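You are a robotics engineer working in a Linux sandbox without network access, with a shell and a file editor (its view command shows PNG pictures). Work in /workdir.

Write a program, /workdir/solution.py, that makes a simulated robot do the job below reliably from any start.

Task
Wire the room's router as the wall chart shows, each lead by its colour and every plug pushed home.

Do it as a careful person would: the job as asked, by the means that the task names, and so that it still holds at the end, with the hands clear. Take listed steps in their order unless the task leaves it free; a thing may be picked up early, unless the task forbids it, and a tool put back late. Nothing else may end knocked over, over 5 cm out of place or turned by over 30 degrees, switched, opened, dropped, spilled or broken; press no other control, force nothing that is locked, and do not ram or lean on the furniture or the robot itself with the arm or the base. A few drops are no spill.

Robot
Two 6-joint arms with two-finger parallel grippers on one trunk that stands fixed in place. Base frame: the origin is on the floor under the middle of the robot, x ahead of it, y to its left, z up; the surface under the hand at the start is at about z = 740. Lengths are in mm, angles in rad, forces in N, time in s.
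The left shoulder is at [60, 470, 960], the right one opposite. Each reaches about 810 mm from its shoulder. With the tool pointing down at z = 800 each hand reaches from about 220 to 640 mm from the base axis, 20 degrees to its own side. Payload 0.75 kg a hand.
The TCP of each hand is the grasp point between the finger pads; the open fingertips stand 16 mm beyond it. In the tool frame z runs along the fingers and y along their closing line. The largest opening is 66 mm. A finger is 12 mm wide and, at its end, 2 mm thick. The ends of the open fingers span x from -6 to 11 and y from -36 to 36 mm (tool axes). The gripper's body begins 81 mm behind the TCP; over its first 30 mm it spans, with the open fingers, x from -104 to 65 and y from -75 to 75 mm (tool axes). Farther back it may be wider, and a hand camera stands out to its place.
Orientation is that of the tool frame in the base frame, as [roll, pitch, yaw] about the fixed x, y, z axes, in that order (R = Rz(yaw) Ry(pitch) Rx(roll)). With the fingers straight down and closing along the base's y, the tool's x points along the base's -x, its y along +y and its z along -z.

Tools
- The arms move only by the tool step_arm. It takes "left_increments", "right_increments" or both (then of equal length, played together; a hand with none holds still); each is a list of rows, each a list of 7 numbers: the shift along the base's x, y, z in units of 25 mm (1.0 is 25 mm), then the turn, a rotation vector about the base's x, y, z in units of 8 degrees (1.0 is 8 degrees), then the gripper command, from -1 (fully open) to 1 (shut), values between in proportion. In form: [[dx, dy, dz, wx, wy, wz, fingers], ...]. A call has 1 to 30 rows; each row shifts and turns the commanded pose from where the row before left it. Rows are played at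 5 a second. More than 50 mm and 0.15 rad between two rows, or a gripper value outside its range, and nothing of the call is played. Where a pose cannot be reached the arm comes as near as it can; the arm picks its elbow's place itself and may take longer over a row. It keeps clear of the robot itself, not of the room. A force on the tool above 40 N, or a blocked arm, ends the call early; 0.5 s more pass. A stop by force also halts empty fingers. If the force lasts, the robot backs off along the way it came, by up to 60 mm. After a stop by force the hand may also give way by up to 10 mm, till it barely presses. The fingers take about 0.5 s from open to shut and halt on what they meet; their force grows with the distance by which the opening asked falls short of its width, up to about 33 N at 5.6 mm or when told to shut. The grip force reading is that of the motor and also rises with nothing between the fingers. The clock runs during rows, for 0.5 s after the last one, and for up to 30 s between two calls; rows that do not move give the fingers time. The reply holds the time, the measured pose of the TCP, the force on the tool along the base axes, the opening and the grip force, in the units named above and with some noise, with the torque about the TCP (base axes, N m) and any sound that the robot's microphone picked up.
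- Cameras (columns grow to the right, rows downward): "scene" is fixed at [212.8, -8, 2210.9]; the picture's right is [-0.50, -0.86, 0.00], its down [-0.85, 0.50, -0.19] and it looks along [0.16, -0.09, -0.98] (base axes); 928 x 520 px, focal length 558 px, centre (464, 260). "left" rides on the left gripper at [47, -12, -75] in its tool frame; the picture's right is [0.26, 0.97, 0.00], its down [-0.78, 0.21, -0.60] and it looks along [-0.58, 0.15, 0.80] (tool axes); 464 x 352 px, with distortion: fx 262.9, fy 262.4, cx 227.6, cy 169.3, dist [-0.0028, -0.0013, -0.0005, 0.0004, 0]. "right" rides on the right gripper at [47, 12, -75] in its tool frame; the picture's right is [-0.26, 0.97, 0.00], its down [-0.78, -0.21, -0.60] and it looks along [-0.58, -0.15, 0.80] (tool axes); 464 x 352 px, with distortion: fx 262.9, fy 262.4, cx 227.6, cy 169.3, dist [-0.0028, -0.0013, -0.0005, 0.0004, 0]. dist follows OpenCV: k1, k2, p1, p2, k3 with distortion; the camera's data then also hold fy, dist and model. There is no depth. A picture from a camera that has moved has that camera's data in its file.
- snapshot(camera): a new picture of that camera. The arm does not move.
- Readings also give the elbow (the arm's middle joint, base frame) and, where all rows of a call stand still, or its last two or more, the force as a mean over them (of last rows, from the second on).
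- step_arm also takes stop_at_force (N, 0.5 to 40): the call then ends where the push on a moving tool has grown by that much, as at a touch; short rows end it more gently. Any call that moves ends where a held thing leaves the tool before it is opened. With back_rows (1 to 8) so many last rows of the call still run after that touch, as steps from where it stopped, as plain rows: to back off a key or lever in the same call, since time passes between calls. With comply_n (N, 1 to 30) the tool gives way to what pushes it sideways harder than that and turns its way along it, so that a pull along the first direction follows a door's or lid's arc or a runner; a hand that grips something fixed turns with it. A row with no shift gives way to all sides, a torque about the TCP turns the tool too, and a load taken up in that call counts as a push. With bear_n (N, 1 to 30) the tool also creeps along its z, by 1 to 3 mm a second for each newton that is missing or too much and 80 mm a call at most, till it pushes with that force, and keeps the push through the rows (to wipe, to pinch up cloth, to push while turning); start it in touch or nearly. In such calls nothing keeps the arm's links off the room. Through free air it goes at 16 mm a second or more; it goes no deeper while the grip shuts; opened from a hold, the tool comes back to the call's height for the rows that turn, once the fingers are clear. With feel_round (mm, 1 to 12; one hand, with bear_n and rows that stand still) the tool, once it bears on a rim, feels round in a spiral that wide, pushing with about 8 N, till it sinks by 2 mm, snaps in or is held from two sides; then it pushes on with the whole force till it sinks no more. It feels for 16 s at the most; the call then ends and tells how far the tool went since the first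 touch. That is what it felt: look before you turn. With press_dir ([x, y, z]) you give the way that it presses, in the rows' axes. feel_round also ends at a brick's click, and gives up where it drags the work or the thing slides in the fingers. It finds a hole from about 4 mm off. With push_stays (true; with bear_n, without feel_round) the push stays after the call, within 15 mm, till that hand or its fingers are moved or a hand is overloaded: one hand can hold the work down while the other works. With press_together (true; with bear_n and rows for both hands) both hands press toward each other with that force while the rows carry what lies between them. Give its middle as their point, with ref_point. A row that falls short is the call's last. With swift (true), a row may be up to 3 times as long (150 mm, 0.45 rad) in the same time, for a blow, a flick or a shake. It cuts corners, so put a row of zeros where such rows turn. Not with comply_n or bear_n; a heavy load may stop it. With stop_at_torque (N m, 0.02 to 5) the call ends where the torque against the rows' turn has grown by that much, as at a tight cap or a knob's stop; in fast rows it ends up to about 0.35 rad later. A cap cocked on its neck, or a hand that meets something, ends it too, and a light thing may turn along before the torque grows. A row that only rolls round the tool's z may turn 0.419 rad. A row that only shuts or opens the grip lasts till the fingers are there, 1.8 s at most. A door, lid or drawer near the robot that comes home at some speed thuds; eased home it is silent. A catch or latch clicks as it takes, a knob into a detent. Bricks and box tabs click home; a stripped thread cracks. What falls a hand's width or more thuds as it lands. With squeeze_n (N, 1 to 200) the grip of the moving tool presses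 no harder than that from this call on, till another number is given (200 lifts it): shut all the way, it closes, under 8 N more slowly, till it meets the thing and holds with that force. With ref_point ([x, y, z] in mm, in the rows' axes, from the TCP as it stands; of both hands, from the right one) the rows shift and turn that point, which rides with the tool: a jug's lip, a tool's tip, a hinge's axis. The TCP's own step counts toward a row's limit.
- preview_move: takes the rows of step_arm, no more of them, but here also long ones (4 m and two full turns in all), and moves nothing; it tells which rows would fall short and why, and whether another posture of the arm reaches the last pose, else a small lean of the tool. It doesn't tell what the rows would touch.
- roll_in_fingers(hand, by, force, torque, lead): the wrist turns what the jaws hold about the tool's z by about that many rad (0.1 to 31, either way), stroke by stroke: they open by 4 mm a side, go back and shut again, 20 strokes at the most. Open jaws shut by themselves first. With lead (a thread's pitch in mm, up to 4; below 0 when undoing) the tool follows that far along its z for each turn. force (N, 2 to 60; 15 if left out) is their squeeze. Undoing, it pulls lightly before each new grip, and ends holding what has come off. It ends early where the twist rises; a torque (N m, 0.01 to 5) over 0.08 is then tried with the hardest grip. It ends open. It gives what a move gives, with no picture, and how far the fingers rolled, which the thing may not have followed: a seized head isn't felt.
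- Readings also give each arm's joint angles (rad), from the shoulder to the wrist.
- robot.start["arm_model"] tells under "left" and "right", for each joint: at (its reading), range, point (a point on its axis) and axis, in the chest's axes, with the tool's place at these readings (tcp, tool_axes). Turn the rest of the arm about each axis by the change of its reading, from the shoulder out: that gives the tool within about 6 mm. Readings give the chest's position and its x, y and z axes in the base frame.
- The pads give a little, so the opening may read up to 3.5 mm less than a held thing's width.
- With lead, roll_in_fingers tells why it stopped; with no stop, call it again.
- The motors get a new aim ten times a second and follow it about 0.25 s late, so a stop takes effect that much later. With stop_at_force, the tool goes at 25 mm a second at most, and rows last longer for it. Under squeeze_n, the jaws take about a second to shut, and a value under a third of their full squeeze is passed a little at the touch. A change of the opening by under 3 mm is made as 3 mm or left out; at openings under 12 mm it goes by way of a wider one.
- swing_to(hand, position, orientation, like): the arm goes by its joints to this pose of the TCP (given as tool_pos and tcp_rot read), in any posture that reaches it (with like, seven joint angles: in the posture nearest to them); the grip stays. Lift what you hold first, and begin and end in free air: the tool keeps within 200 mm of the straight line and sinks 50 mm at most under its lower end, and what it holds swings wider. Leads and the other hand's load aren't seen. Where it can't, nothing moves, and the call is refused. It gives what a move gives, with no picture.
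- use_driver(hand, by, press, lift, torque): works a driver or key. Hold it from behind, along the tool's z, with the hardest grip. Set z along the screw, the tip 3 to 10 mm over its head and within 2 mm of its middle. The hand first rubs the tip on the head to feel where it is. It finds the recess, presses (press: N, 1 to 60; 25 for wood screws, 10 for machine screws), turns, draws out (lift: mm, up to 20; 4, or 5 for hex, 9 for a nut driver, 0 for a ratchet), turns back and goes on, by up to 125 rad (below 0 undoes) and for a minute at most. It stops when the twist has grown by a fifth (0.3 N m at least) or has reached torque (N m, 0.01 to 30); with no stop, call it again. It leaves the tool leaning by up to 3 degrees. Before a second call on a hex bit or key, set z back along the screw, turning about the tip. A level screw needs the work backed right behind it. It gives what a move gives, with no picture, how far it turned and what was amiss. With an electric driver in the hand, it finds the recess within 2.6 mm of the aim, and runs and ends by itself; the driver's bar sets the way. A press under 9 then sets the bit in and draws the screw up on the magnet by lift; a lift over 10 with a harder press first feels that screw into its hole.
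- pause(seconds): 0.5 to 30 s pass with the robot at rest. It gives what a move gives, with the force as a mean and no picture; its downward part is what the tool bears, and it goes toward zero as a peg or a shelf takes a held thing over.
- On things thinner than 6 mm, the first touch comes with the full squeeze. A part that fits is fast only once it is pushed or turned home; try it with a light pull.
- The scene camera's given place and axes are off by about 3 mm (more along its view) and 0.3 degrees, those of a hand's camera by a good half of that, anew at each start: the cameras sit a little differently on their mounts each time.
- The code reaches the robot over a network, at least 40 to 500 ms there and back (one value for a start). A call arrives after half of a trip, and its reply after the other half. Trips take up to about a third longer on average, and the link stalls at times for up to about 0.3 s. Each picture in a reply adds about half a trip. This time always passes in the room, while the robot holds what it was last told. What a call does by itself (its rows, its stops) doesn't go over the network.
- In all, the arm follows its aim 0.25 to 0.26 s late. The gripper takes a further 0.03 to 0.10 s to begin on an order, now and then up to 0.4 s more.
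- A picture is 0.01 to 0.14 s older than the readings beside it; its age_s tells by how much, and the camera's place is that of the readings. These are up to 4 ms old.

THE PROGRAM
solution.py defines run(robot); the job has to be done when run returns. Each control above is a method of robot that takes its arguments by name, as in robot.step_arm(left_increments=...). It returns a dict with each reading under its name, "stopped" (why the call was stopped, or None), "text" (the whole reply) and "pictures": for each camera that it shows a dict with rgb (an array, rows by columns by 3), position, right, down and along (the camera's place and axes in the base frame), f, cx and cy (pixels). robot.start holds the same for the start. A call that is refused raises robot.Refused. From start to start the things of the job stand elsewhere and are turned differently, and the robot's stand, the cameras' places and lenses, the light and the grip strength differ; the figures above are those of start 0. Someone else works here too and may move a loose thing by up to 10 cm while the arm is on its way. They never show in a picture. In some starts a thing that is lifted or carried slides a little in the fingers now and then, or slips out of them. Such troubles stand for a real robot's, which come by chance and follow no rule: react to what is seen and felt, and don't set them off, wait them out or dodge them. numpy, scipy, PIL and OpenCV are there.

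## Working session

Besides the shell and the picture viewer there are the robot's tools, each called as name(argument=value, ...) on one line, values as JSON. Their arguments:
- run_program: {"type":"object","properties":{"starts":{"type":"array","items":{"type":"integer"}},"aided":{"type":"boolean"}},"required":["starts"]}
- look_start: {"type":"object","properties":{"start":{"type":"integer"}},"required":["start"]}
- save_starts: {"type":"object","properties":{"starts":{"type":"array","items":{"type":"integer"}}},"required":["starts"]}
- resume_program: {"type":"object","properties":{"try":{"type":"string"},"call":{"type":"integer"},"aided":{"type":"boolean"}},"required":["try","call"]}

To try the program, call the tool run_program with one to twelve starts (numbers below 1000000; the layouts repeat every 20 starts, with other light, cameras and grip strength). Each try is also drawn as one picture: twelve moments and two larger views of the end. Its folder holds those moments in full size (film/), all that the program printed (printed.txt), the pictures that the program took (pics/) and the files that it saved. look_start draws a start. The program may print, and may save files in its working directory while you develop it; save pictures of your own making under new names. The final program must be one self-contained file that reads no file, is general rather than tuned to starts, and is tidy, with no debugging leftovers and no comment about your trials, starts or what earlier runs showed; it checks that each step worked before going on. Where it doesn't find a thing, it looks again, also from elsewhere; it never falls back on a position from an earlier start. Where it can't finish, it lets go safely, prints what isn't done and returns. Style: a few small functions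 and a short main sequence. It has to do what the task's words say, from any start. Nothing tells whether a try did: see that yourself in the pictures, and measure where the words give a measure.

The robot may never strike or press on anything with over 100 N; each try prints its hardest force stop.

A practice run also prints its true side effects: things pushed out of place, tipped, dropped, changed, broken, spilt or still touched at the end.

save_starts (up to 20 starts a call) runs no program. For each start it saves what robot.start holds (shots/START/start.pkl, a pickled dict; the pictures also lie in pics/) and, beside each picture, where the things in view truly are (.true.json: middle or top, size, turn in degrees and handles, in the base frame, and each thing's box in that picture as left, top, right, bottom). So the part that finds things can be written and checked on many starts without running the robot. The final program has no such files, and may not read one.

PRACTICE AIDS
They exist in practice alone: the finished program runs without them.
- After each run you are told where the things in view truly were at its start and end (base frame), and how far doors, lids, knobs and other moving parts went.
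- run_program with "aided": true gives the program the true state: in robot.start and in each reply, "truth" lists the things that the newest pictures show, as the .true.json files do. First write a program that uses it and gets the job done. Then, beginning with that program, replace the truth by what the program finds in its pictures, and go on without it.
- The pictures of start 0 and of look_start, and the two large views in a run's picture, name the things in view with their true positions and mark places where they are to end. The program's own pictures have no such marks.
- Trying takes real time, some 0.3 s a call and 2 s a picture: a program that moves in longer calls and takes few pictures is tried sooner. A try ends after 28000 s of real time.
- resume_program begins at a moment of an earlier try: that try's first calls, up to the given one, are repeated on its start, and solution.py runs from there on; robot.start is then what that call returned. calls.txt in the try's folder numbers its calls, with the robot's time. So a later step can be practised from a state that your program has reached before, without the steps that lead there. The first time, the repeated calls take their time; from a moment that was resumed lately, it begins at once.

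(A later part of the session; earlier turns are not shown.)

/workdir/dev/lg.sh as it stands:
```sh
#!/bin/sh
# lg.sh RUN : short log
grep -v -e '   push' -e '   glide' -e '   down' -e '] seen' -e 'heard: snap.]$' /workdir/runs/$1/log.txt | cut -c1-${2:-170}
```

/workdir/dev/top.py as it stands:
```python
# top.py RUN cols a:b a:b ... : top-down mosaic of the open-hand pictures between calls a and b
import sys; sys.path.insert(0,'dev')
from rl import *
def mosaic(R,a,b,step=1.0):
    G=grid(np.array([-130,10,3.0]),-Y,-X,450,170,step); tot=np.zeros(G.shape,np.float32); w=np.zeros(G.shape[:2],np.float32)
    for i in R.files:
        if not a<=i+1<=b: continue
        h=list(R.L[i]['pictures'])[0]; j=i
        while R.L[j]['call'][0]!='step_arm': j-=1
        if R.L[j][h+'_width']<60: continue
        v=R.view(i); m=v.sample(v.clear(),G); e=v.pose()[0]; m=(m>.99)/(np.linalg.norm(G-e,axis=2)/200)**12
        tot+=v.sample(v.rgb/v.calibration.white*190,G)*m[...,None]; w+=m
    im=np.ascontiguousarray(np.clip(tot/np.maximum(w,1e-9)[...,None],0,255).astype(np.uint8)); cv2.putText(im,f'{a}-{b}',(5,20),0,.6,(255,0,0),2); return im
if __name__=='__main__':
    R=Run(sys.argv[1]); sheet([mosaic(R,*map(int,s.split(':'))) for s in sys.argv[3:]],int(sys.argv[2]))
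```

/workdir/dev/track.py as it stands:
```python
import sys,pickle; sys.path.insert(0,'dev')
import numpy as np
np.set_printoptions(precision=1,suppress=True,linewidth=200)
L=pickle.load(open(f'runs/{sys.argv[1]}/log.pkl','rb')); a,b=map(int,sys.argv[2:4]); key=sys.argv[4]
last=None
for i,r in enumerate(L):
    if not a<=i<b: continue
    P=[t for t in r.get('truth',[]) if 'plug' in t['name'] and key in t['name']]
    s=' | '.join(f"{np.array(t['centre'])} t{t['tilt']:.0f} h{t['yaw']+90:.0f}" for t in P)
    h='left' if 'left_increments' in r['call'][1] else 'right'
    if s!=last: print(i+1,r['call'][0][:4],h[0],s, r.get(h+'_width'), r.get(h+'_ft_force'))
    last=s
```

```bash
cd /workdir && awk -F'[][ ]+' '($2>=200 && $2<=242)||($2>=374 && $2<=440)||($2>=640 && $2<=668)||($2>=738 && $2<=790)' runs/015_start3/log.txt | grep -v -e glide -e down -e seen | cut -c1-150; python dev/track.py 015_start3 200 245 blue
```

```text
[204 345] took 15.0 [-1.  -0.  12.6]
[204 345] askew 0.054 [-65.  94.   7.]
[215 361] held [-3.7  1.4  0. ] 0.7
[218 364] label [0.  0.1 0.3]
[223 370] poke (0, -0.3) [ 1.1 -1.3 -0.6]
[224 374]    push 14 [ 1.  -2.2 -2.8] [-5.8  1.4  2.4]
[224 374] pushed 14 [ 1.  -2.2 -2.8] [-5.8  1.4  2.4] []
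[228 379] held [ 0.  -0.5  0. ] 0.75
[231 381] label [0.  0.2 0.4]
[236 387] poke (0, -1.9) [ 2.3 -0.2  0.4]
[237 392]    push 14 [7.3 0.2 1.2] [-0.6 -0.5  1.7]
[238 397]    push 21 [10.2  0.2  1.1] [ 1.6 -7.4  4.6]
[239 400] TEXT ['heard: snap', 'stopped in row 12 (left hand): the arm was blocked; the commanded pose is now the measured one']
[239 400] PRINT the left arm was stopped: stopped in row 12 (left hand): the arm was blocked; the commanded pose is now the measured one
[241 404] TEXT ['heard: pop']
[374 594] held [2.2 0.2 0. ] 0.8
[377 596] label [ 0.  -0.  -0.1]
[382 602] poke (0, -0.3) [ 1.8  0.6 -1.4]
[383 606]    push 14 [ 3.9 -0.  -1. ] [-9.9 -4.6  1.4]
[384 610]    push 21 [ 6.5  0.1 -0.1] [-9.2 -4.   3.8]
[385 614]    push 24 [ 7.1  0.3 -0.2] [-11.8  -6.7   7. ]
[386 619]    push 27 [ 7.8  0.1 -0.2] [-13.9  -7.2   6.2]
[386 619] pushed 27 [ 7.8  0.1 -0.2] [-13.9  -7.2   6.2] []
[390 623] held [-0.7  0.   0. ] 0.83
[393 626] label [ 0.  -0.2  0.1]
[398 632] poke (0, -1.9) [ 0.3  0.3 -0. ]
[399 635]    push 14 [ 0.4  1.3 -0.4] [-9.2 -3.7  3.3]
[399 635] pushed 14 [ 0.4  1.3 -0.4] [-9.2 -3.7  3.3] []
[403 639] held [-0.  -0.3  0. ] 0.83
[406 642] label [ 0.  -0.2 -0. ]
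[411 649] poke (0, 1.3) [ 1.4  0.6 -1.1]
[412 652]    push 14 [ 5.6  0.  -0.8] [-0.6  3.3  5.1]
[413 656]    push 21 [ 7.1 -0.1 -0.7] [-3.6 -0.1  2.4]
[414 660]    push 24 [ 7.5 -0.1 -0.7] [-5.9 -1.3  2.2]
[415 665]    push 27 [ 8.2  0.1 -0.6] [-4.7  0.   4.1]
[415 665] pushed 27 [ 8.2  0.1 -0.6] [-4.7  0.   4.1] []
[426 681] held [ 0.9 -0.3  0. ] 0.78
[429 684] label [ 0.  -0.1  0.1]
[434 690] poke (0, -0.3) [ 2.4  0.2 -1.3]
[435 693]    push 14 [ 8.   0.  -0.3] [-2.   0.4 -0.9]
[436 697] TEXT ['heard: snap']
[436 697]    push 21 [13.7 -0.3 -0.1] [-3.3 -0.9 -1.9]
[436 697] pushed 21 [13.7 -0.3 -0.1] [-3.3 -0.9 -1.9] ['heard: snap']
[641 1032] held [ 1.7 -0.2  0. ] 0.58
[644 1035] label [0.  0.  0.1]
[649 1041] poke (0, -0.3) [ 1.1  1.2 -0.9]
[650 1045]    push 14 [ 4.  -0.1 -4.5] [ 0.5  3.  -0.2]
[650 1045] pushed 14 [ 4.  -0.1 -4.5] [ 0.5  3.  -0.2] []
[654 1049] held [-1.   0.7  0. ] 0.66
[657 1052] label [ 0.   0.1 -0.1]
[662 1058] poke (0, -1.9) [ 2.3  0.7 -1.2]
[663 1062]    push 14 [ 3.7  0.7 -1.6] [-6.2 -2.1  3.7]
[664 1066]    push 21 [ 4.5  0.8 -1.8] [-10.3  -4.1   5. ]
[665 1071]    push 24 [ 4.9  0.8 -2. ] [-11.   -4.6   6. ]
[666 1074] TEXT ['stopped in row 11 (right hand): the arm was blocked; the commanded pose is now the measured one']
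[666 1074] PRINT the right arm was stopped: stopped in row 11 (right hand): the arm was blocked; the commanded pose is now the measured one
[739 1180] held [1.1 0.3 0. ] 0.71
[742 1182] label [ 0.  -0.1 -0. ]
[747 1188] poke (0, -0.3) [ 2.  -0.9 -0.9]
[748 1191]    push 14 [ 6.2 -0.4 -0.6] [-2.6 -0.2  0.8]
[749 1194]    push 21 [ 8.4 -0.3 -0.8] [-7.   0.2  6.2]
[750 1198]    push 24 [ 8.9 -0.6 -0.9] [-11.2   2.3   8. ]
[751 1202]    push 27 [11.1 -0.3 -0.7] [-6.  -0.1  7.7]
[751 1202] pushed 27 [11.1 -0.3 -0.7] [-6.  -0.1  7.7] []
[755 1206] held [-0.5  0.1  0. ] 0.69
[758 1209] label None
[763 1215] poke (0, -1.9) [ 0.3 -0.9 -0.3]
[764 1218]    push 14 [ 5.2 -0.4  1. ] [ 0.3 -2.   1.1]
[765 1221]    push 21 [7.3 0.  0.8] [-7.8  1.7  6.2]
[766 1224]    push 24 [ 8.4 -0.2  0.8] [-8.2  0.  10.3]
[767 1228] TEXT ['heard: snap']
[767 1228]    push 27 [12.5 -0.2  1.4] [-3.8 -0.3  7.4]
[767 1228] pushed 27 [12.5 -0.2  1.4] [-3.8 -0.3  7.4] ['heard: snap']
[773 1235] seat data outlet NET 15 [-1.3 -0.4  0. ] 0.85 [-1.2 -0.4  0. ] 0 0.86
[775 1237] seat data outlet NET 15 [-1.5 -0.2  0. ] 0.85 [-1.4 -0.2  0. ] 0 0.85
[777 1241] seat router NET 20 [-0.9  0.1  0. ] 0.88 [-0.8  0.1  0. ] 0 0.87
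[780 1249] seat router AP 15 [-0.6 -0.9  0. ] 0.83 [-0.6 -0.9  0. ] 0 0.83
[782 1252] seat access point AP 15 [-1.2 -0.1  0. ] 0.87 [-1.1 -0.1  0. ] 0 0.87
[785 1259] seat power supply DC 15 [-0.2 -1.8  0. ] 0.47 [-0.6 -2.8  0. ] -3 0.5
[788 1267] seat router DC 15 [0.8 0.1 0. ] 0.68 [0.8 0.1 0. ] 0 0.68
[790 1269] seat router TV 15 [-0.7 -0.7  0. ] 0.83 [-0.7 -0.7  0. ] 0 0.82
201 step l [379. 163. 747.] t90 h23 | [447. -13. 748.] t87 h7 27.8 [-2.2, 3.0, 1.0]
204 step l [379. 163. 747.] t90 h23 | [447. -12. 747.] t88 h7 15.0 [-1.1, 2.8, 1.0]
205 step l [379. 163. 747.] t90 h24 | [438. -11. 812.] t88 h7 14.7 [4.3, -6.0, -2.2]
206 step l [379. 163. 747.] t90 h24 | [461.  30. 818.] t87 h0 14.7 [5.6, -8.1, -1.5]
207 step l [379. 163. 747.] t90 h24 | [452.  31. 778.] t88 h0 14.7 [-0.3, 0.9, 1.4]
208 step l [379. 163. 747.] t90 h24 | [453.  30. 759.] t88 h0 14.7 [-4.0, 5.0, 1.2]
209 step l [379. 163. 747.] t90 h24 | [459.  29. 755.] t88 h0 14.7 [-4.6, 4.1, 0.9]
210 step l [379. 163. 747.] t90 h24 | [458.  29. 747.] t90 h7 19.8 [-1.5, -0.1, 1.3]
212 step l [379. 163. 747.] t90 h24 | [459.  29. 748.] t89 h-1 15.0 [-3.5, 4.4, 2.4]
213 step l [379. 163. 747.] t90 h24 | [457.  31. 769.] t88 h-1 15.0 [4.5, -4.9, -2.9]
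214 step l [379. 163. 747.] t90 h24 | [435.  20. 774.] t88 h-1 15.0 [4.1, -8.5, -3.8]
216 step l [379. 163. 747.] t90 h24 | [465.  17. 775.] t89 h-1 15.0 [-5.5, 6.7, 1.1]
217 step l [379. 163. 747.] t90 h24 | [478.  19. 771.] t88 h-1 15.0 [-4.7, 6.9, 0.5]
219 step l [379. 163. 747.] t90 h24 | [485.  16. 769.] t88 h-1 15.0 [-3.5, 3.7, 1.2]
220 step l [379. 163. 747.] t90 h24 | [487.  17. 769.] t88 h-1 15.0 [-4.2, 7.6, 1.3]
221 step l [379. 163. 747.] t90 h24 | [491.  18. 768.] t88 h-1 15.0 [-5.9, 7.2, 0.5]
222 step l [379. 163. 747.] t90 h24 | [494.  19. 768.] t88 h-1 15.0 [-5.7, 7.4, 1.4]
223 step l [379. 164. 747.] t90 h26 | [499.  17. 768.] t88 h-1 15.0 [-5.1, 6.8, 1.0]
224 step l [379. 164. 747.] t90 h26 | [499.  16. 766.] t88 h-1 15.0 [-5.8, 1.4, 2.4]
225 step l [379. 164. 747.] t90 h26 | [498.  12. 770.] t88 h-1 15.0 [-7.7, 8.8, 0.7]
226 step l [380. 164. 747.] t90 h28 | [478.  19. 765.] t88 h0 15.0 [7.5, -8.5, -3.1]
227 step l [380. 164. 747.] t90 h29 | [439.  19. 775.] t88 h-1 15.0 [4.6, -7.9, -3.5]
229 step l [380. 165. 747.] t90 h28 | [465.  17. 775.] t89 h0 15.0 [-5.2, 7.4, 1.0]
230 step l [380. 165. 747.] t90 h27 | [476.  18. 770.] t88 h0 15.0 [-4.0, 6.0, 0.5]
232 step l [380. 165. 747.] t90 h27 | [483.  19. 766.] t88 h0 15.0 [-5.0, 6.6, 1.5]
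233 step l [380. 165. 747.] t90 h27 | [486.  19. 767.] t88 h0 15.0 [-1.7, 0.6, 0.8]
234 step l [380. 165. 747.] t90 h27 | [490.  18. 767.] t88 h0 15.0 [-5.9, 6.5, 1.8]
235 step l [380. 165. 747.] t90 h27 | [494.  19. 767.] t88 h0 15.0 [-6.3, 6.7, 2.0]
236 step l [380. 165. 747.] t90 h27 | [500.  19. 767.] t88 h0 15.0 [-6.1, 7.6, 1.0]
237 step l [380. 165. 747.] t90 h27 | [505.  19. 768.] t90 h-1 15.0 [-0.6, -0.5, 1.7]
238 step l [380. 165. 747.] t90 h28 | [508.  19. 768.] t90 h0 15.0 [1.6, -7.4, 4.6]
239 step l [381. 166. 747.] t90 h29 | [512.  19. 768.] t90 h0 15.0 [6.0, -7.7, 3.8]
241 step l [381. 166. 747.] t90 h33 | [444.  24. 765.] t90 h-1 15.0 [4.4, -5.6, -3.2]
242 step l [381. 166. 747.] t90 h33 | [445.  18. 754.] t90 h-1 15.0 [-3.2, 5.5, 1.3]
243 step l [381. 166. 747.] t90 h33 | [446.  21. 747.] t89 h9 27.8 [0.9, -1.0, 0.6]
```

```bash
cd /workdir && python dev/track.py 015_start3 364 440 yellow | cut -c1-120; python dev/track.py 015_start3 738 768 blue | cut -c1-120
```

```text
365 step r [ 403. -331.  747.] t90 h15 | [ 435. -447.  747.] t90 h15 27.8 [-2.9, -0.7, 1.6]
369 step r [ 405. -329.  748.] t91 h17 | [ 435. -447.  747.] t90 h15 15.0 [-1.1, -0.7, 1.7]
370 step r [ 397. -329.  817.] t98 h16 | [ 435. -447.  747.] t90 h15 14.7 [2.8, 1.3, -2.8]
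371 step r [ 466. -151.  809.] t97 h0 | [ 438. -441.  747.] t90 h-47 14.7 [-4.9, -4.0, 0.6]
372 step r [ 442. -152.  766.] t97 h0 | [ 438. -440.  747.] t90 h-49 14.7 [1.8, 1.3, 1.7]
373 step r [ 443. -149.  769.] t97 h0 | [ 438. -439.  747.] t90 h-49 14.7 [-0.5, -0.1, -2.7]
375 step r [ 465. -149.  768.] t97 h0 | [ 438. -439.  747.] t90 h-49 14.7 [-3.8, -5.4, 0.0]
376 step r [ 479. -149.  767.] t97 h0 | [ 438. -439.  747.] t90 h-49 14.7 [-5.4, -4.6, 0.3]
378 step r [ 484. -149.  764.] t97 h0 | [ 438. -439.  747.] t90 h-49 14.7 [-4.2, -3.8, 0.7]
379 step r [ 487. -149.  766.] t97 h0 | [ 438. -439.  747.] t90 h-49 14.7 [-5.4, -4.0, 0.5]
380 step r [ 492. -150.  767.] t97 h0 | [ 438. -439.  747.] t90 h-49 14.7 [-5.4, -4.2, 1.2]
381 step r [ 496. -150.  766.] t97 h0 | [ 438. -439.  747.] t90 h-49 14.7 [-4.4, -3.2, 1.0]
382 step r [ 501. -149.  765.] t97 h0 | [ 438. -439.  747.] t90 h-49 14.7 [-6.2, -4.5, 1.4]
383 step r [ 503. -149.  765.] t97 h0 | [ 438. -439.  747.] t90 h-49 14.7 [-9.9, -4.6, 1.4]
384 step r [ 505. -149.  766.] t95 h0 | [ 438. -439.  747.] t90 h-49 14.7 [-9.2, -4.0, 3.8]
386 step r [ 506. -149.  766.] t95 h-1 | [ 438. -439.  747.] t90 h-49 14.7 [-13.9, -7.2, 6.2]
388 step r [ 477. -150.  764.] t93 h0 | [ 438. -439.  747.] t90 h-51 15.0 [6.1, 4.6, -3.1]
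389 step r [ 441. -150.  773.] t94 h1 | [ 438. -438.  747.] t90 h-52 15.0 [4.9, 5.0, -3.2]
391 step r [ 465. -149.  769.] t94 h1 | [ 438. -438.  747.] t90 h-52 15.0 [-4.2, -3.2, 0.9]
392 step r [ 478. -148.  768.] t94 h1 | [ 438. -438.  747.] t90 h-52 15.0 [-5.6, -3.1, 1.7]
394 step r [ 485. -149.  764.] t94 h0 | [ 438. -438.  747.] t90 h-52 15.0 [-4.3, -3.1, 1.6]
395 step r [ 487. -149.  764.] t94 h0 | [ 438. -438.  747.] t90 h-52 15.0 [-4.8, -4.5, 1.6]
396 step r [ 492. -150.  765.] t94 h0 | [ 438. -438.  747.] t90 h-52 15.0 [-6.3, -4.6, 0.9]
397 step r [ 496. -150.  764.] t94 h0 | [ 438. -438.  747.] t90 h-52 15.0 [-6.6, -3.1, 0.0]
398 step r [ 499. -149.  764.] t93 h0 | [ 438. -438.  747.] t90 h-52 15.0 [-9.1, -6.8, 3.7]
399 step r [ 500. -148.  764.] t94 h0 | [ 438. -438.  747.] t90 h-52 14.7 [-9.2, -3.7, 3.3]
400 step r [ 499. -148.  764.] t94 h-1 | [ 438. -438.  747.] t90 h-52 14.7 [0.5, 0.7, 0.3]
401 step r [ 476. -150.  765.] t94 h0 | [ 438. -438.  747.] t90 h-52 14.7 [7.4, 4.8, -3.2]
402 step r [ 441. -149.  774.] t95 h0 | [ 438. -438.  747.] t90 h-52 14.7 [4.2, 5.4, -2.3]
404 step r [ 465. -148.  770.] t95 h0 | [ 438. -437.  747.] t90 h-52 14.7 [-4.4, -3.6, 0.7]
405 step r [ 479. -149.  767.] t94 h0 | [ 438. -437.  747.] t90 h-52 14.7 [-5.7, -5.0, 0.8]
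407 step r [ 484. -151.  766.] t94 h0 | [ 438. -437.  747.] t90 h-52 14.7 [-5.3, -3.7, 1.0]
408 step r [ 487. -150.  767.] t94 h0 | [ 438. -437.  747.] t90 h-52 14.7 [-4.5, -4.2, 1.5]
409 step r [ 492. -148.  768.] t95 h0 | [ 438. -437.  747.] t90 h-52 14.7 [-5.3, -3.9, 0.6]
410 step r [ 497. -149.  767.] t95 h0 | [ 438. -437.  747.] t90 h-52 14.7 [-5.8, -4.1, 1.1]
411 step r [ 501. -149.  767.] t93 h0 | [ 438. -437.  747.] t90 h-52 14.7 [-7.9, -5.3, 2.0]
412 step r [ 505. -149.  767.] t93 h0 | [ 438. -437.  747.] t90 h-52 14.7 [-0.6, 3.3, 5.1]
413 step r [ 506. -149.  767.] t93 h0 | [ 438. -437.  747.] t90 h-52 14.7 [-3.6, -0.1, 2.4]
414 step r [ 507. -149.  767.] t93 h0 | [ 438. -437.  747.] t90 h-52 14.7 [-5.9, -1.3, 2.2]
417 step r [ 477. -151.  766.] t94 h0 | [ 438. -437.  747.] t90 h-52 14.7 [5.8, 4.8, -2.4]
418 step r [ 453. -149.  772.] t95 h0 | [ 438. -437.  747.] t90 h-53 14.7 [5.2, 4.7, -2.6]
419 step r [ 457. -149.  758.] t95 h0 | [ 437. -436.  747.] t90 h-53 14.7 [-4.0, -3.1, 1.2]
420 step r [ 458. -150.  751.] t95 h0 | [ 437. -436.  747.] t90 h-53 14.7 [-4.0, -3.6, 1.4]
421 step r [ 461. -148.  747.] t90 h13 | [ 437. -436.  747.] t90 h-53 19.8 [-3.3, -3.3, 1.0]
422 step r [ 462. -146.  747.] t90 h14 | [ 437. -436.  747.] t90 h-53 19.8 [-3.6, -3.8, 1.1]
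423 step r [ 464. -148.  747.] t89 h-2 | [ 437. -436.  747.] t90 h-53 15.0 [-3.6, -2.2, 1.7]
424 step r [ 462. -149.  773.] t89 h-2 | [ 437. -436.  747.] t90 h-52 15.0 [4.4, 5.8, -2.6]
425 step r [ 443. -150.  775.] t89 h-1 | [ 437. -436.  747.] t90 h-52 15.0 [4.6, 5.7, -2.6]
427 step r [ 463. -146.  771.] t89 h-2 | [ 437. -436.  747.] t90 h-52 15.0 [-4.2, -4.2, 0.3]
428 step r [ 478. -148.  771.] t89 h-2 | [ 437. -436.  747.] t90 h-52 15.0 [-4.9, -4.3, 1.5]
430 step r [ 483. -148.  768.] t89 h-1 | [ 437. -436.  747.] t90 h-52 15.0 [-4.6, -2.8, 1.6]
431 step r [ 487. -150.  767.] t88 h-1 | [ 437. -436.  747.] t90 h-52 15.0 [-4.2, -3.8, 1.5]
432 step r [ 491. -150.  768.] t89 h-1 | [ 437. -436.  747.] t90 h-52 15.0 [-5.0, -5.2, 0.3]
433 step r [ 496. -150.  767.] t89 h-1 | [ 437. -436.  747.] t90 h-52 15.0 [-5.8, -3.9, 0.9]
434 step r [ 500. -149.  767.] t88 h-1 | [ 437. -436.  747.] t90 h-52 15.0 [-7.4, -4.2, 3.0]
435 step r [ 506. -149.  768.] t91 h-1 | [ 437. -436.  747.] t90 h-52 15.0 [-2.0, 0.4, -0.9]
436 step r [ 511. -149.  768.] t91 h0 | [ 437. -436.  747.] t90 h-52 15.0 [-3.3, -0.9, -1.9]
739 snap r [441. 284. 771.] t94 h0 | [511.  19. 768.] t91 h0 None None
740 step l [464. 279. 768.] t94 h0 | [511.  19. 768.] t91 h0 14.7 [-2.9, 2.0, 1.4]
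741 step l [475. 281. 767.] t94 h0 | [511.  19. 768.] t91 h0 14.7 [-4.3, 1.3, 2.1]
743 step l [485. 280. 766.] t94 h0 | [511.  19. 768.] t91 h0 14.7 [-4.5, 1.9, 1.3]
744 step l [487. 282. 767.] t94 h0 | [511.  19. 768.] t91 h0 14.7 [-3.6, 2.5, 2.5]
745 step l [492. 280. 767.] t94 h0 | [511.  19. 768.] t91 h0 14.7 [-2.7, 1.6, 1.6]
746 step l [498. 279. 767.] t94 h0 | [511.  19. 768.] t91 h0 14.7 [-4.6, 2.4, 1.6]
747 step l [501. 279. 766.] t93 h0 | [511.  19. 768.] t91 h0 14.7 [-6.1, 3.1, 2.5]
748 step l [505. 280. 767.] t93 h0 | [511.  19. 768.] t91 h0 14.7 [-2.6, -0.2, 0.8]
749 step l [507. 280. 767.] t93 h0 | [511.  19. 768.] t91 h0 14.7 [-7.0, 0.2, 6.2]
750 step l [508. 280. 767.] t93 h0 | [511.  19. 768.] t91 h0 14.7 [-11.2, 2.3, 8.0]
751 step l [510. 280. 767.] t93 h0 | [511.  19. 768.] t91 h0 14.7 [-6.0, -0.1, 7.7]
752 step l [510. 280. 767.] t93 h1 | [511.  19. 768.] t91 h0 14.7 [-3.1, 1.0, -0.4]
753 step l [478. 282. 767.] t91 h0 | [511.  19. 768.] t91 h0 14.7 [5.1, -2.7, -3.4]
754 step l [442. 281. 774.] t92 h0 | [511.  19. 768.] t91 h0 14.7 [4.3, -3.5, -4.0]
756 step l [466. 278. 769.] t92 h0 | [511.  19. 768.] t91 h0 14.7 [-3.1, 2.4, 1.6]
757 step l [477. 280. 768.] t91 h0 | [511.  19. 768.] t91 h0 14.7 [-4.0, 1.8, 0.7]
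758 snap r [477. 280. 767.] t91 h0 | [511.  19. 768.] t91 h0 None None
759 step l [484. 281. 764.] t91 h0 | [511.  19. 768.] t91 h0 14.7 [-3.3, 2.3, 2.0]
760 step l [488. 281. 765.] t91 h0 | [511.  19. 768.] t91 h0 14.7 [-3.1, 1.3, 0.9]
761 step l [493. 280. 766.] t92 h0 | [511.  19. 768.] t91 h0 14.7 [-2.6, 1.6, 1.9]
762 step l [496. 279. 765.] t92 h0 | [511.  19. 768.] t91 h0 14.7 [-4.8, 1.6, 0.4]
763 step l [500. 279. 765.] t92 h0 | [511.  19. 768.] t91 h0 14.7 [-8.8, 3.6, 7.0]
764 step l [505. 280. 767.] t93 h0 | [511.  19. 768.] t91 h0 14.7 [0.3, -2.0, 1.1]
765 step l [506. 280. 767.] t93 h0 | [511.  19. 768.] t91 h0 14.7 [-7.8, 1.7, 6.2]
766 step l [507. 280. 767.] t93 h0 | [511.  19. 768.] t91 h0 14.7 [-8.2, 0.0, 10.3]
767 step l [512. 280. 767.] t92 h0 | [511.  19. 768.] t91 h0 14.7 [-3.8, -0.3, 7.4]
```

```bash
cd /workdir && sh dev/lg.sh 015_start7 150 | grep -v -e '] took' -e '] label' -e askew -e '] held' -e '] watch' -e '] poke'| head -120
```

```text
[9 13] left [524.8 -66.9 739.9] [ 0.3 -0.2  0.2 -1.6  0.4  0.1] [-5.5  1.   2.1]
[19 27] right [539.3 -66.  740.1] [ 0.9  0.3 -0.3 -3.1 -3.3  1.5] [-1.3  0.1  3.7]
[36 47] WALK green (285, 410)
[44 69] PLAN green left [-122.4  232.5] -22 -3 20 -> [([-90. , 357.5,   7. ]), 18.752403127503865]
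[68 106] PLAN green left [-169.7  116.4] -22 -3 20 -> [([-90. , 287.5,   7. ]), 25.660118756173457]
[88 141] WALK black (-10, 216)
[96 155] PLAN black left [-79.7 192.6] -16 -3 20 -> [Socket(device='power supply', word='DC', y=215)]
[123 199] seat power supply DC 15 [ 0.3 -0.8  0. ] 0.47 [0.3 1.1 0. ] 3 0.52
[132 224] pushed 27 [25.6 -0.8  0.3] [-9.9  4.   5.9] []
[141 240] PLAN black right [-83.6  67.1] -12 -3 20 -> [Socket(device='router', word='DC', y=28)]
[168 285] seat router DC 15 [0.3 0.  0. ] 0.76 [0.4 0.  0. ] 0 0.76
[168 285] WALK blue (-10, 216)
[179 300] PLAN blue right [-118.1  -27.4] 8 -3 35 -> [([-90. , 167.5,   7. ]), 29.238067848776485]
[206 346] PLAN blue right [ -94.7 -138.4] -38 -3 20 -> [([-90. ,  87.5,   7. ]), 30.0]
[233 397] PLAN blue left [-89.7  87.7] 32 -3 20 -> [Socket(device='router', word='NET', y=84)]
[253 427] pushed 14 [-0.5 -0.9 -6.7] [-2.5 -3.7 -0.4] []
[266 446] pushed 14 [ 0.4 -1.2 -0.9] [-5.   0.5  3.6] []
[281 471] TEXT ['heard: snap', 'stopped in row 11 (left hand): the arm was blocked; the commanded pose is now the measured one']
[281 471] PRINT the left arm was stopped: stopped in row 11 (left hand): the arm was blocked; the commanded pose is now the measured one
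[283 475] TEXT ['heard: pop']
[290 485] seat router NET 20 [ 2. -4.  0.] 0.0 [-13.5  -1.5   0. ] -18 0.0
[313 512] PLAN blue left [-78.2  84.9] 10 -3 20 -> [Socket(device='router', word='NET', y=84)]
[335 550] TEXT ['heard: snap', 'stopped in row 11 (left hand): the arm was blocked; the commanded pose is now the measured one']
[335 550] PRINT the left arm was stopped: stopped in row 11 (left hand): the arm was blocked; the commanded pose is now the measured one
[337 554] TEXT ['heard: pop']
[344 564] seat router NET 20 [-1.   0.5  0. ] 0.0 [-7.5  1.   0. ] 6 0.0
[367 591] PLAN blue left [-78.8  86.1] 12 -3 20 -> [Socket(device='router', word='NET', y=84)]
[394 634] seat router NET 20 [-0.2 -0.1  0. ] 0.88 [-0.2 -0.1  0. ] 0 0.88
[398 637] WALK yellow (-395, 410)
[409 653] PLAN yellow right [ -71.5 -282.1] 20 -3 15 -> [Socket(device='router', word='TV', y=-84)]
[436 696] seat router TV 15 [-1.3 -0.5  0. ] 0.82 [-1.4 -0.5  0. ] 0 0.81
[440 702] PLAN yellow right [ -36.4 -371.2] -42 2 20 -> [Socket(device='TV receiver', word='TV', y=-360)]
[468 746] seat TV receiver TV 15 [-0.7 -0.4  0. ] 0.67 [-0.5 -0.4  0. ] 0 0.65
[468 746] WALK green (-395, 410)
[481 767] PLAN green left [-49.5 293.3] 38 -3 20 -> [([-150. ,   37.5,    7. ]), -30.0]
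[511 817] PLAN green left [-75.5 361.2] 16 -3 20 -> [([-130. ,   97.5,    7. ]), -30.0]
[539 867] PLAN green right [-134.2   30.6] -70 -3 5 -> [([ -90. , -212.5,    7. ]), -30.0]
[567 914] PLAN green right [-50.9 202.6] 40 -32 40 -> [([-90. , -32.5,   7. ]), -30.0]
[579 938] PRINT the fingers are 0.0 mm apart, so the green plug is not between them
[595 959] PLAN green right [-66.2 220.3] 48 -32 40 -> [([-90. , -32.5,   7. ]), -30.0]
[607 985] TEXT ['stopped in row 3 (right hand): the force on the tool passed its limit at 40 N (the readings are from after the stop); the commanded p
[607 985] PRINT the right arm was stopped: stopped in row 3 (right hand): the force on the tool passed its limit at 40 N (the readings are from after 
[640 1027] PLAN green left [-55.1 198.8] 30 -3 30 -> [([-90. , -32.5,   7. ]), -30.0]
[650 1052] TEXT ['heard: pop']
[665 1076] PLAN green right [-103.2  -28.7] -46 -3 20 -> [Socket(device='router', word='AP', y=-28)]
[667 1082] PRINT the green plug is no longer where it was
[677 1096] PLAN green right [-103.1  -28.5] -46 -3 20 -> [Socket(device='router', word='AP', y=-28)]
[679 1100] PRINT the green plug is no longer where it was
[689 1113] PLAN green right [-102.9  -28.6] -44 -3 20 -> [Socket(device='router', word='AP', y=-28)]
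[709 1144] pushed 14 [ 9.6 -6.1  0.6] [-6.1 -4.4  1.1] []
[722 1161] pushed 14 [10.  -6.7  0.8] [-6.6 -5.4  0.6] []
[735 1178] pushed 14 [ 9.9 -6.6  0.9] [-5.7 -4.4  1.2] []
[758 1219] TEXT ['stopped in row 11 (right hand): the arm was blocked; the commanded pose is now the measured one']
[758 1219] PRINT the right arm was stopped: stopped in row 11 (right hand): the arm was blocked; the commanded pose is now the measured one
[768 1233] seat router AP 15 [ 1. -4.  0.] 0.0 [-7.  -0.5  0. ] 18 0.0
[789 1257] PLAN green right [-71.7 -32.6] -28 -3 20 -> [Socket(device='router', word='AP', y=-28)]
[813 1306] TEXT ['stopped in row 11 (right hand): the arm was blocked; the commanded pose is now the measured one']
[813 1306] PRINT the right arm was stopped: stopped in row 11 (right hand): the arm was blocked; the commanded pose is now the measured one
[822 1320] seat router AP 15 [-1.5 -4.   0. ] 0.0 [-11.  -5.   0.] -12 0.0
[843 1344] PLAN green right [-75.4 -31.3] -30 -3 20 -> [Socket(device='router', word='AP', y=-28)]
[867 1392] TEXT ['stopped in row 11 (right hand): the arm was blocked; the commanded pose is now the measured one']
[867 1392] PRINT the right arm was stopped: stopped in row 11 (right hand): the arm was blocked; the commanded pose is now the measured one
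[876 1406] seat router AP 15 [ 1.  -0.5  0. ] 0.0 [-12.3   6.    0. ] 15 0.0
[897 1430] PLAN green right [-75.1 -31.4] -30 -3 20 -> [Socket(device='router', word='AP', y=-28)]
[922 1480] TEXT ['stopped in row 11 (right hand): the arm was blocked; the commanded pose is now the measured one']
[922 1480] PRINT the right arm was stopped: stopped in row 11 (right hand): the arm was blocked; the commanded pose is now the measured one
[931 1493] seat router AP 15 [-1.5 -3.5  0. ] 0.0 [-13.4   1.5   0. ] 6 0.0
[952 1517] PLAN green right [-76.8 -29.6] -30 -3 20 -> [Socket(device='router', word='AP', y=-28)]
[976 1566] TEXT ['stopped in row 11 (right hand): the arm was blocked; the commanded pose is now the measured one']
[976 1566] PRINT the right arm was stopped: stopped in row 11 (right hand): the arm was blocked; the commanded pose is now the measured one
[985 1580] seat router AP 15 [4.  0.5 0. ] 0.0 [-6.5 -8.5  0. ] 6 0.0
[1006 1604] PLAN green right [-72.9 -30.7] -28 -3 20 -> [Socket(device='router', word='AP', y=-28)]
[1029 1651] TEXT ['stopped in row 11 (right hand): the arm was blocked; the commanded pose is now the measured one']
[1029 1651] PRINT the right arm was stopped: stopped in row 11 (right hand): the arm was blocked; the commanded pose is now the measured one
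[1038 1664] seat router AP 15 [-3.5  3.5  0. ] 0.0 [-7.   4.5  0. ] 18 0.0
[1038 1664] WALK black (-395, 410)
[1038 1664] WALK blue (-395, 410)
[1047 1676] PLAN blue left [-91.7 137.3] 32 -3 20 -> [Socket(device='data outlet', word='NET', y=345)]
[1077 1726] seat data outlet NET 15 [-0.6 -0.5  0. ] 0.88 [-0.6 -0.5  0. ] 0 0.88
[1079 1727] seat data outlet NET 15 [-1.1 -0.3  0. ] 0.87 [-1.1 -0.3  0. ] 0 0.87
[1081 1731] seat router NET 20 [-0.8 -1.2  0. ] 0.87 [-0.9 -1.2  0. ] 0 0.86
[1103 1758] PLAN green right [-75.9  -2.8] -34 -3 20 -> [Socket(device='router', word='AP', y=-28)]
[1133 1814] seat router AP 15 [-1.  -0.4  0. ] 0.88 [-1.  -0.4  0. ] 0 0.88
[1139 1820] PLAN green right [-114.2 -158.4] -20 -3 20 -> [Socket(device='access point', word='AP', y=-215)]
[1163 1861] pushed 27 [11.2 -0.2 -0.7] [-8.6 -0.3  7.6] []
[1185 1895] seat access point AP 15 [-1.  -0.3  0. ] 0.85 [-1.1 -0.3  0. ] 0 0.86
[1188 1901] seat power supply DC 15 [-3. -4.  0.] 0.0 [-8.8 -0.1  0. ] 18 0.3
[1193 1909] PRINT the fingers are 0.0 mm apart, so the black plug is not between them
[1201 1924] seat router DC 15 [0.6 0.8 0. ] 0.61 [0.7 0.8 0. ] 0 0.61
[1220 1952] PLAN black right [-83.7  58.1] 74 -8 40 -> [([-100. ,  167.5,    7. ]), 16.403625950556016]
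[1248 2002] PLAN black left [-109.8  167. ] 78 -3 20 -> [Socket(device='power supply', word='DC', y=215)]
[1269 2037] pushed 14 [ 0.8 -1.6 -1.2] [-8.1  1.2  5.1] []
[1282 2053] pushed 14 [-1.  -1.2 -1.5] [-7.4  2.6 -0.2] []
[1296 2074] pushed 21 [ 2.4 -0.3 -0.1] [-9.9  3.9  3.7] []
[1319 2115] pushed 27 [ 9.9  0.2 -0.8] [-10.1   4.5   5.1] []
[1323 2120] PRINT the black plug does not sit well between the fingers
[1332 2132] seat power supply DC 15 [-3.4  3.7  0. ] 0.05 [-8.  -4.4  0. ] 18 0.25
[1351 2160] PLAN black left [-94.9 219.2] 62 -3 20 -> [Socket(device='power supply', word='DC', y=215)]
[1374 2205] pushed 27 [ 7.  -1.6 -0.5] [-7.7  1.9  3.8] []
[1387 2221] pushed 14 [ 0.1 -1.  -1.3] [-3.3 -0.5  1.6] []
[1403 2251] pushed 27 [ 5.2 -1.1 -0.7] [-11.1   4.4   2.7] []
[1412 2265] PRINT the fingers are 0.0 mm apart, so the black plug is not between them
[1419 2273] seat power supply DC 15 [ 4.  -0.5  0. ] 0.0 [-7.9 -8.   0. ] 12 0.2
[1438 2301] PLAN black left [-59.7 202.8] 50 -3 20 -> [Socket(device='power supply', word='DC', y=215)]
[1465 2343] seat power supply DC 15 [ 1.  -2.6  0. ] 0.44 [1.2 0.5 0. ] 6 0.56
[1474 2368] pushed 27 [27.  -0.7 -0.7] [-6.8  2.3  0.6] []
[1481 2381] seat router TV 15 [-0.8 -0.8  0. ] 0.79 [-0.9 -0.8  0. ] 0 0.78
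[1483 2385] seat TV receiver TV 15 [-1.   0.4  0. ] 0.64 [-0.9  0.4  0. ] 0 0.63
```

```bash
cd /workdir && python dev/track.py 015_start3 272 342 blue | cut -c1-120 | awk 'NR<22 || NR>40'; python dev/track.py 015_start3 632 668 green | cut -c1-120
```

```text
273 step l [381. 166. 747.] t90 h33 | [446.  21. 747.] t89 h9 27.8 [-3.9, 4.7, 1.4]
278 step l [381. 166. 747.] t90 h33 | [445.  22. 747.] t89 h9 15.0 [0.8, -1.9, 5.7]
279 step l [381. 166. 747.] t90 h33 | [436.  23. 806.] t109 h11 15.0 [1.3, -4.0, -3.3]
280 step l [381. 166. 747.] t90 h30 | [463.   7. 820.] t109 h1 15.0 [-4.6, 7.1, 0.0]
281 step l [381. 166. 747.] t90 h30 | [440.  21. 771.] t109 h1 15.0 [4.7, -7.8, -2.8]
283 step l [381. 166. 747.] t90 h30 | [467.  18. 772.] t109 h1 15.0 [-5.0, 6.7, 1.8]
284 step l [381. 167. 747.] t90 h30 | [479.  21. 766.] t109 h1 15.0 [-4.8, 5.7, 1.8]
286 step l [381. 167. 747.] t90 h29 | [485.  22. 763.] t109 h1 15.0 [-5.6, 6.8, 1.0]
287 step l [381. 167. 747.] t90 h29 | [490.  21. 763.] t109 h1 15.0 [-2.9, 4.0, 1.4]
288 step l [381. 167. 747.] t90 h29 | [494.  20. 765.] t109 h1 15.0 [-5.9, 7.0, 1.4]
289 step l [381. 167. 747.] t90 h29 | [498.  20. 764.] t109 h1 15.0 [-6.4, 6.7, 0.8]
290 step l [381. 167. 747.] t90 h29 | [500.  19. 764.] t109 h1 15.0 [-7.0, 8.7, 0.8]
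291 step l [381. 167. 747.] t90 h29 | [501.  19. 762.] t109 h0 14.7 [-0.1, -5.5, 0.8]
292 step l [381. 167. 747.] t90 h29 | [500.  20. 760.] t109 h0 14.7 [3.3, -3.9, 0.1]
293 step l [381. 167. 747.] t90 h29 | [479.  25. 758.] t109 h0 14.7 [6.7, -8.8, -2.9]
294 step l [381. 167. 747.] t90 h31 | [442.  20. 770.] t109 h0 14.7 [4.2, -8.3, -3.3]
296 step l [381. 167. 747.] t90 h31 | [468.  18. 772.] t109 h0 14.7 [-4.7, 5.7, 1.2]
297 step l [382. 167. 747.] t90 h30 | [479.  21. 766.] t109 h0 14.7 [-4.7, 6.7, 1.3]
299 step l [382. 167. 747.] t90 h30 | [486.  21. 763.] t109 h0 14.7 [-5.7, 6.3, 0.9]
300 step l [382. 167. 747.] t90 h29 | [489.  22. 762.] t109 h0 14.7 [-5.8, 7.0, 0.9]
301 step l [382. 167. 747.] t90 h29 | [493.  20. 763.] t109 h0 14.7 [-5.8, 7.2, 1.5]
322 step l [382. 168. 747.] t90 h31 | [457.   9. 758.] t108 h0 14.7 [-1.3, 3.1, 0.1]
323 step l [382. 168. 747.] t90 h31 | [458.   9. 752.] t108 h0 14.7 [-0.2, 0.4, 7.2]
324 step l [382. 168. 747.] t90 h31 | [460.   6. 755.] t108 h0 14.7 [-1.0, 2.5, 0.2]
325 step l [382. 168. 747.] t90 h31 | [460.   8. 747.] t90 h5 19.8 [-0.1, 0.1, 0.5]
326 step l [382. 168. 747.] t90 h31 | [460.   9. 747.] t90 h5 19.8 [-3.1, 2.5, 6.3]
327 step l [382. 168. 747.] t90 h31 | [460.  10. 747.] t90 h0 14.7 [-5.1, 5.7, 6.7]
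328 step l [382. 168. 747.] t90 h31 | [462.   9. 769.] t90 h0 14.7 [2.2, -2.9, -3.4]
329 step l [382. 168. 747.] t90 h31 | [442.  19. 778.] t90 h0 14.7 [6.0, -8.9, -2.6]
330 step l [382. 168. 747.] t90 h31 | [440.  20. 774.] t90 h0 14.7 [0.0, 0.4, 0.6]
332 step l [382. 168. 747.] t90 h30 | [465.  18. 774.] t90 h0 14.7 [-4.4, 6.6, 1.5]
333 step l [382. 168. 747.] t90 h29 | [479.  19. 770.] t90 h0 14.7 [-4.4, 6.7, 0.8]
335 step l [382. 168. 747.] t90 h29 | [486.  17. 768.] t90 h0 14.7 [-4.9, 7.1, 1.5]
336 step l [382. 168. 747.] t90 h29 | [489.  19. 768.] t90 h-1 14.7 [-5.0, 7.2, 1.6]
337 step l [382. 168. 747.] t90 h29 | [492.  19. 768.] t90 h-1 14.7 [-5.7, 7.0, 1.2]
338 step l [382. 168. 747.] t90 h29 | [496.  19. 768.] t90 h0 14.7 [-6.0, 7.1, 0.5]
339 step l [382. 168. 747.] t90 h29 | [499.  18. 768.] t90 h0 14.7 [-8.0, 8.3, 2.1]
340 step l [382. 168. 747.] t90 h29 | [505.  19. 767.] t92 h0 14.7 [0.8, -3.2, -2.0]
341 step l [382. 168. 747.] t90 h29 | [511.  19. 767.] t92 h0 14.7 [-0.8, -1.4, 4.6]
633 step r [410. -55. 747.] t90 h38 | [ 511. -280.  767.] t91 h0 27.8 [-3.9, -4.1, 1.4]
637 step r [411. -54. 747.] t90 h39 | [ 511. -280.  767.] t91 h0 15.0 [-2.0, -2.8, 2.3]
638 step r [403. -56. 815.] t107 h37 | [ 511. -280.  768.] t91 h0 15.0 [4.1, 5.7, -3.6]
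639 step r [463. -92. 816.] t107 h-1 | [ 511. -280.  768.] t91 h0 15.0 [-4.8, -5.6, 1.2]
640 step r [443. -93. 771.] t107 h-1 | [ 511. -280.  768.] t91 h0 15.0 [1.0, 1.3, 1.1]
642 step r [464. -94. 766.] t107 h-1 | [ 511. -280.  768.] t91 h0 15.0 [-4.0, -4.0, 2.2]
643 step r [476. -94. 764.] t107 h-1 | [ 511. -280.  768.] t91 h0 15.0 [-4.2, -5.8, 0.6]
645 step r [482. -93. 763.] t106 h-1 | [ 511. -280.  768.] t91 h0 15.0 [-5.1, -5.0, 1.7]
646 step r [487. -93. 766.] t107 h-1 | [ 511. -280.  768.] t91 h0 15.0 [-1.2, -1.6, 0.5]
647 step r [491. -94. 768.] t107 h-1 | [ 511. -280.  768.] t91 h0 15.0 [-5.3, -4.8, 1.7]
648 step r [494. -93. 767.] t107 h-1 | [ 511. -280.  768.] t91 h0 15.0 [-4.4, -5.0, 0.8]
649 step r [499. -92. 766.] t107 h-1 | [ 511. -280.  768.] t91 h0 15.0 [-6.4, -6.4, 0.7]
650 step r [502. -93. 762.] t107 h0 | [ 511. -280.  768.] t91 h0 14.7 [0.5, 3.0, -0.2]
651 step r [501. -94. 762.] t104 h0 | [ 511. -280.  768.] t91 h0 14.7 [-3.2, -3.5, 1.0]
652 step r [476. -95. 763.] t104 h0 | [ 511. -280.  768.] t91 h0 14.7 [5.1, 5.7, -3.3]
653 step r [440. -93. 773.] t105 h0 | [ 511. -280.  768.] t91 h0 14.7 [4.8, 6.2, -2.9]
655 step r [463. -94. 770.] t105 h0 | [ 511. -280.  768.] t91 h0 14.7 [-4.2, -5.8, 1.5]
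656 step r [479. -93. 768.] t104 h0 | [ 511. -280.  768.] t91 h0 14.7 [-4.8, -5.2, 1.7]
658 step r [487. -91. 765.] t105 h0 | [ 511. -280.  768.] t91 h0 14.7 [-4.5, -4.4, 1.8]
659 step r [488. -94. 765.] t105 h0 | [ 511. -280.  768.] t91 h0 14.7 [-4.1, -5.6, 0.5]
660 step r [492. -93. 764.] t105 h0 | [ 511. -280.  768.] t91 h0 14.7 [-5.1, -5.5, 2.6]
661 step r [496. -94. 764.] t105 h0 | [ 511. -280.  768.] t91 h0 14.7 [-4.7, -4.9, 1.5]
662 step r [501. -93. 763.] t105 h0 | [ 511. -280.  768.] t91 h0 14.7 [-5.8, -5.3, 1.1]
663 step r [502. -93. 763.] t102 h-1 | [ 511. -280.  768.] t91 h0 14.7 [-6.2, -2.1, 3.7]
664 step r [503. -93. 763.] t103 h-1 | [ 511. -280.  768.] t91 h0 14.7 [-10.3, -4.1, 5.0]
665 step r [504. -93. 763.] t103 h-1 | [ 511. -280.  768.] t91 h0 14.7 [-11.0, -4.6, 6.0]
666 step r [504. -93. 762.] t105 h-1 | [ 511. -280.  768.] t91 h0 14.7 [-1.6, -1.0, 3.4]
668 step r [503. -93. 762.] t105 h-1 | [ 511. -280.  768.] t91 h0 14.7 [-1.2, -0.7, 0.5]
```

```bash
cd /workdir && python dev/top.py 015_start7 2 19:36 60:68 170:179 395:409 470:481 500:511 528:539 556:567 && echo ok
```

```text
ok
```

View /workdir/view/m.png

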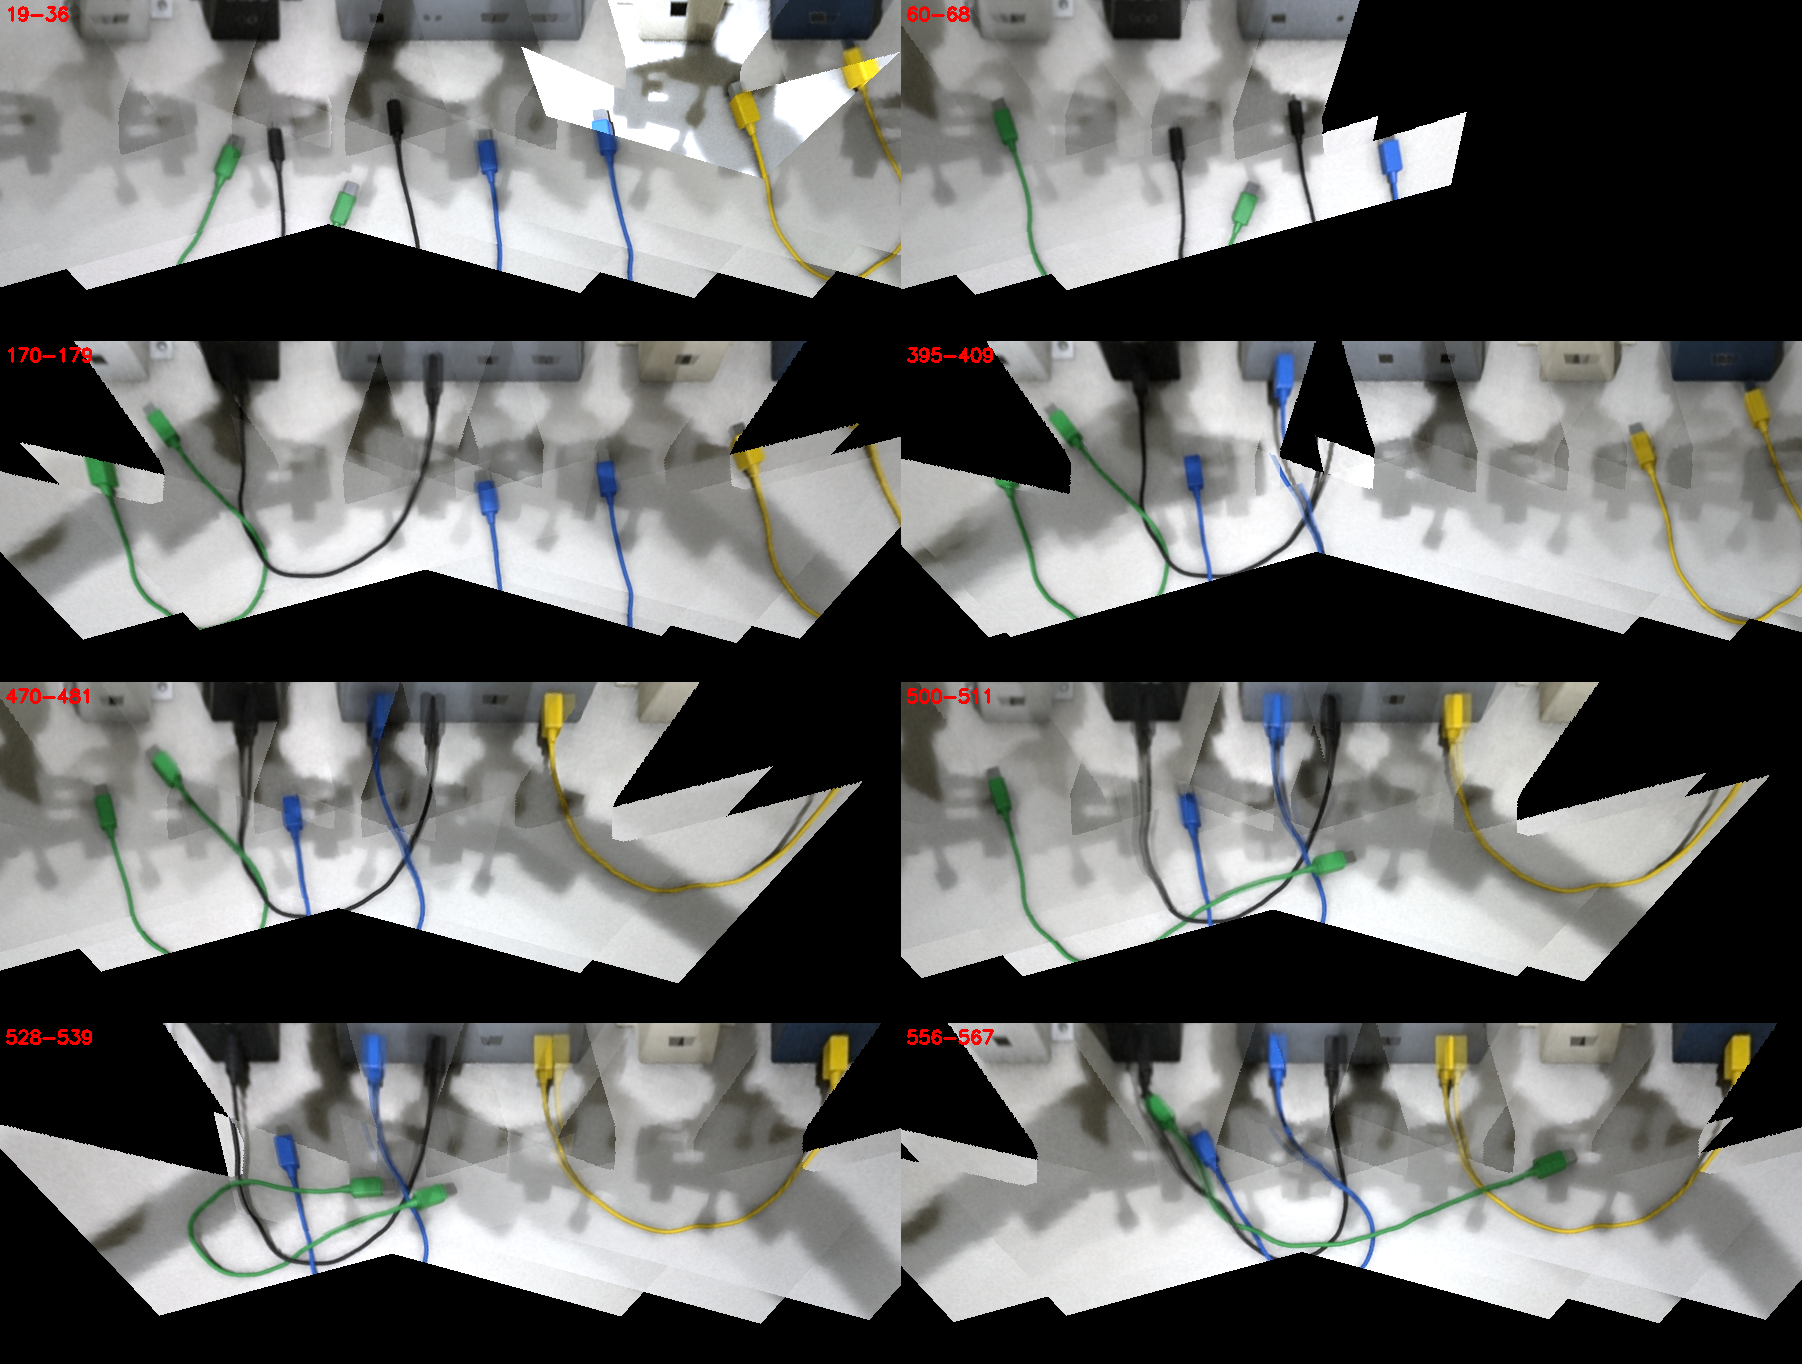

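```bash
cd /workdir; cat dev/scn.py; python dev/scn.py; ls -la view | tail -5
```

```text
import sys; sys.path.insert(0,'dev')
from rl import *
Y0=[-165,35,-65,-65,35,-15,35,-65,-65,-65,-15,35,35,-65,-65,-65,-165,-15,-65,-165]
ims=[]
for n in range(20):
    p=pickle.load(open(f'shots/{n}/start.pkl','rb'))['pictures']['scene']; e,A=camera_pose(p)
    G=grid(np.array([385,Y0[n]+10,743.]),-Y,-X,460,170,2.0); r=(G-e)@A; px=(r[...,:2]/r[...,2:]*p['f']+[p['cx'],p['cy']]).astype(np.float32)
    im=cv2.remap(np.asarray(p['rgb']),px,None,cv2.INTER_CUBIC); im=np.ascontiguousarray(np.clip(im*210./np.median(im,axis=(0,1)),0,255).astype(np.uint8)); cv2.putText(im,str(n),(3,160),0,.6,(255,0,0),2); ims.append(im)
sheet(ims,3)
-rw-r--r-- 1 agent agent 2653029 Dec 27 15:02 sc0.png
-rw-r--r-- 1 agent agent 2795038 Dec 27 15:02 sc1.png
-rw-r--r-- 1 agent agent 2743952 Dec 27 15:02 sc2.png
-rw-r--r-- 1 agent agent 2913984 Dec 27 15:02 sc3.png
-rw-r--r-- 1 agent agent 2637545 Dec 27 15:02 sc4.png
```

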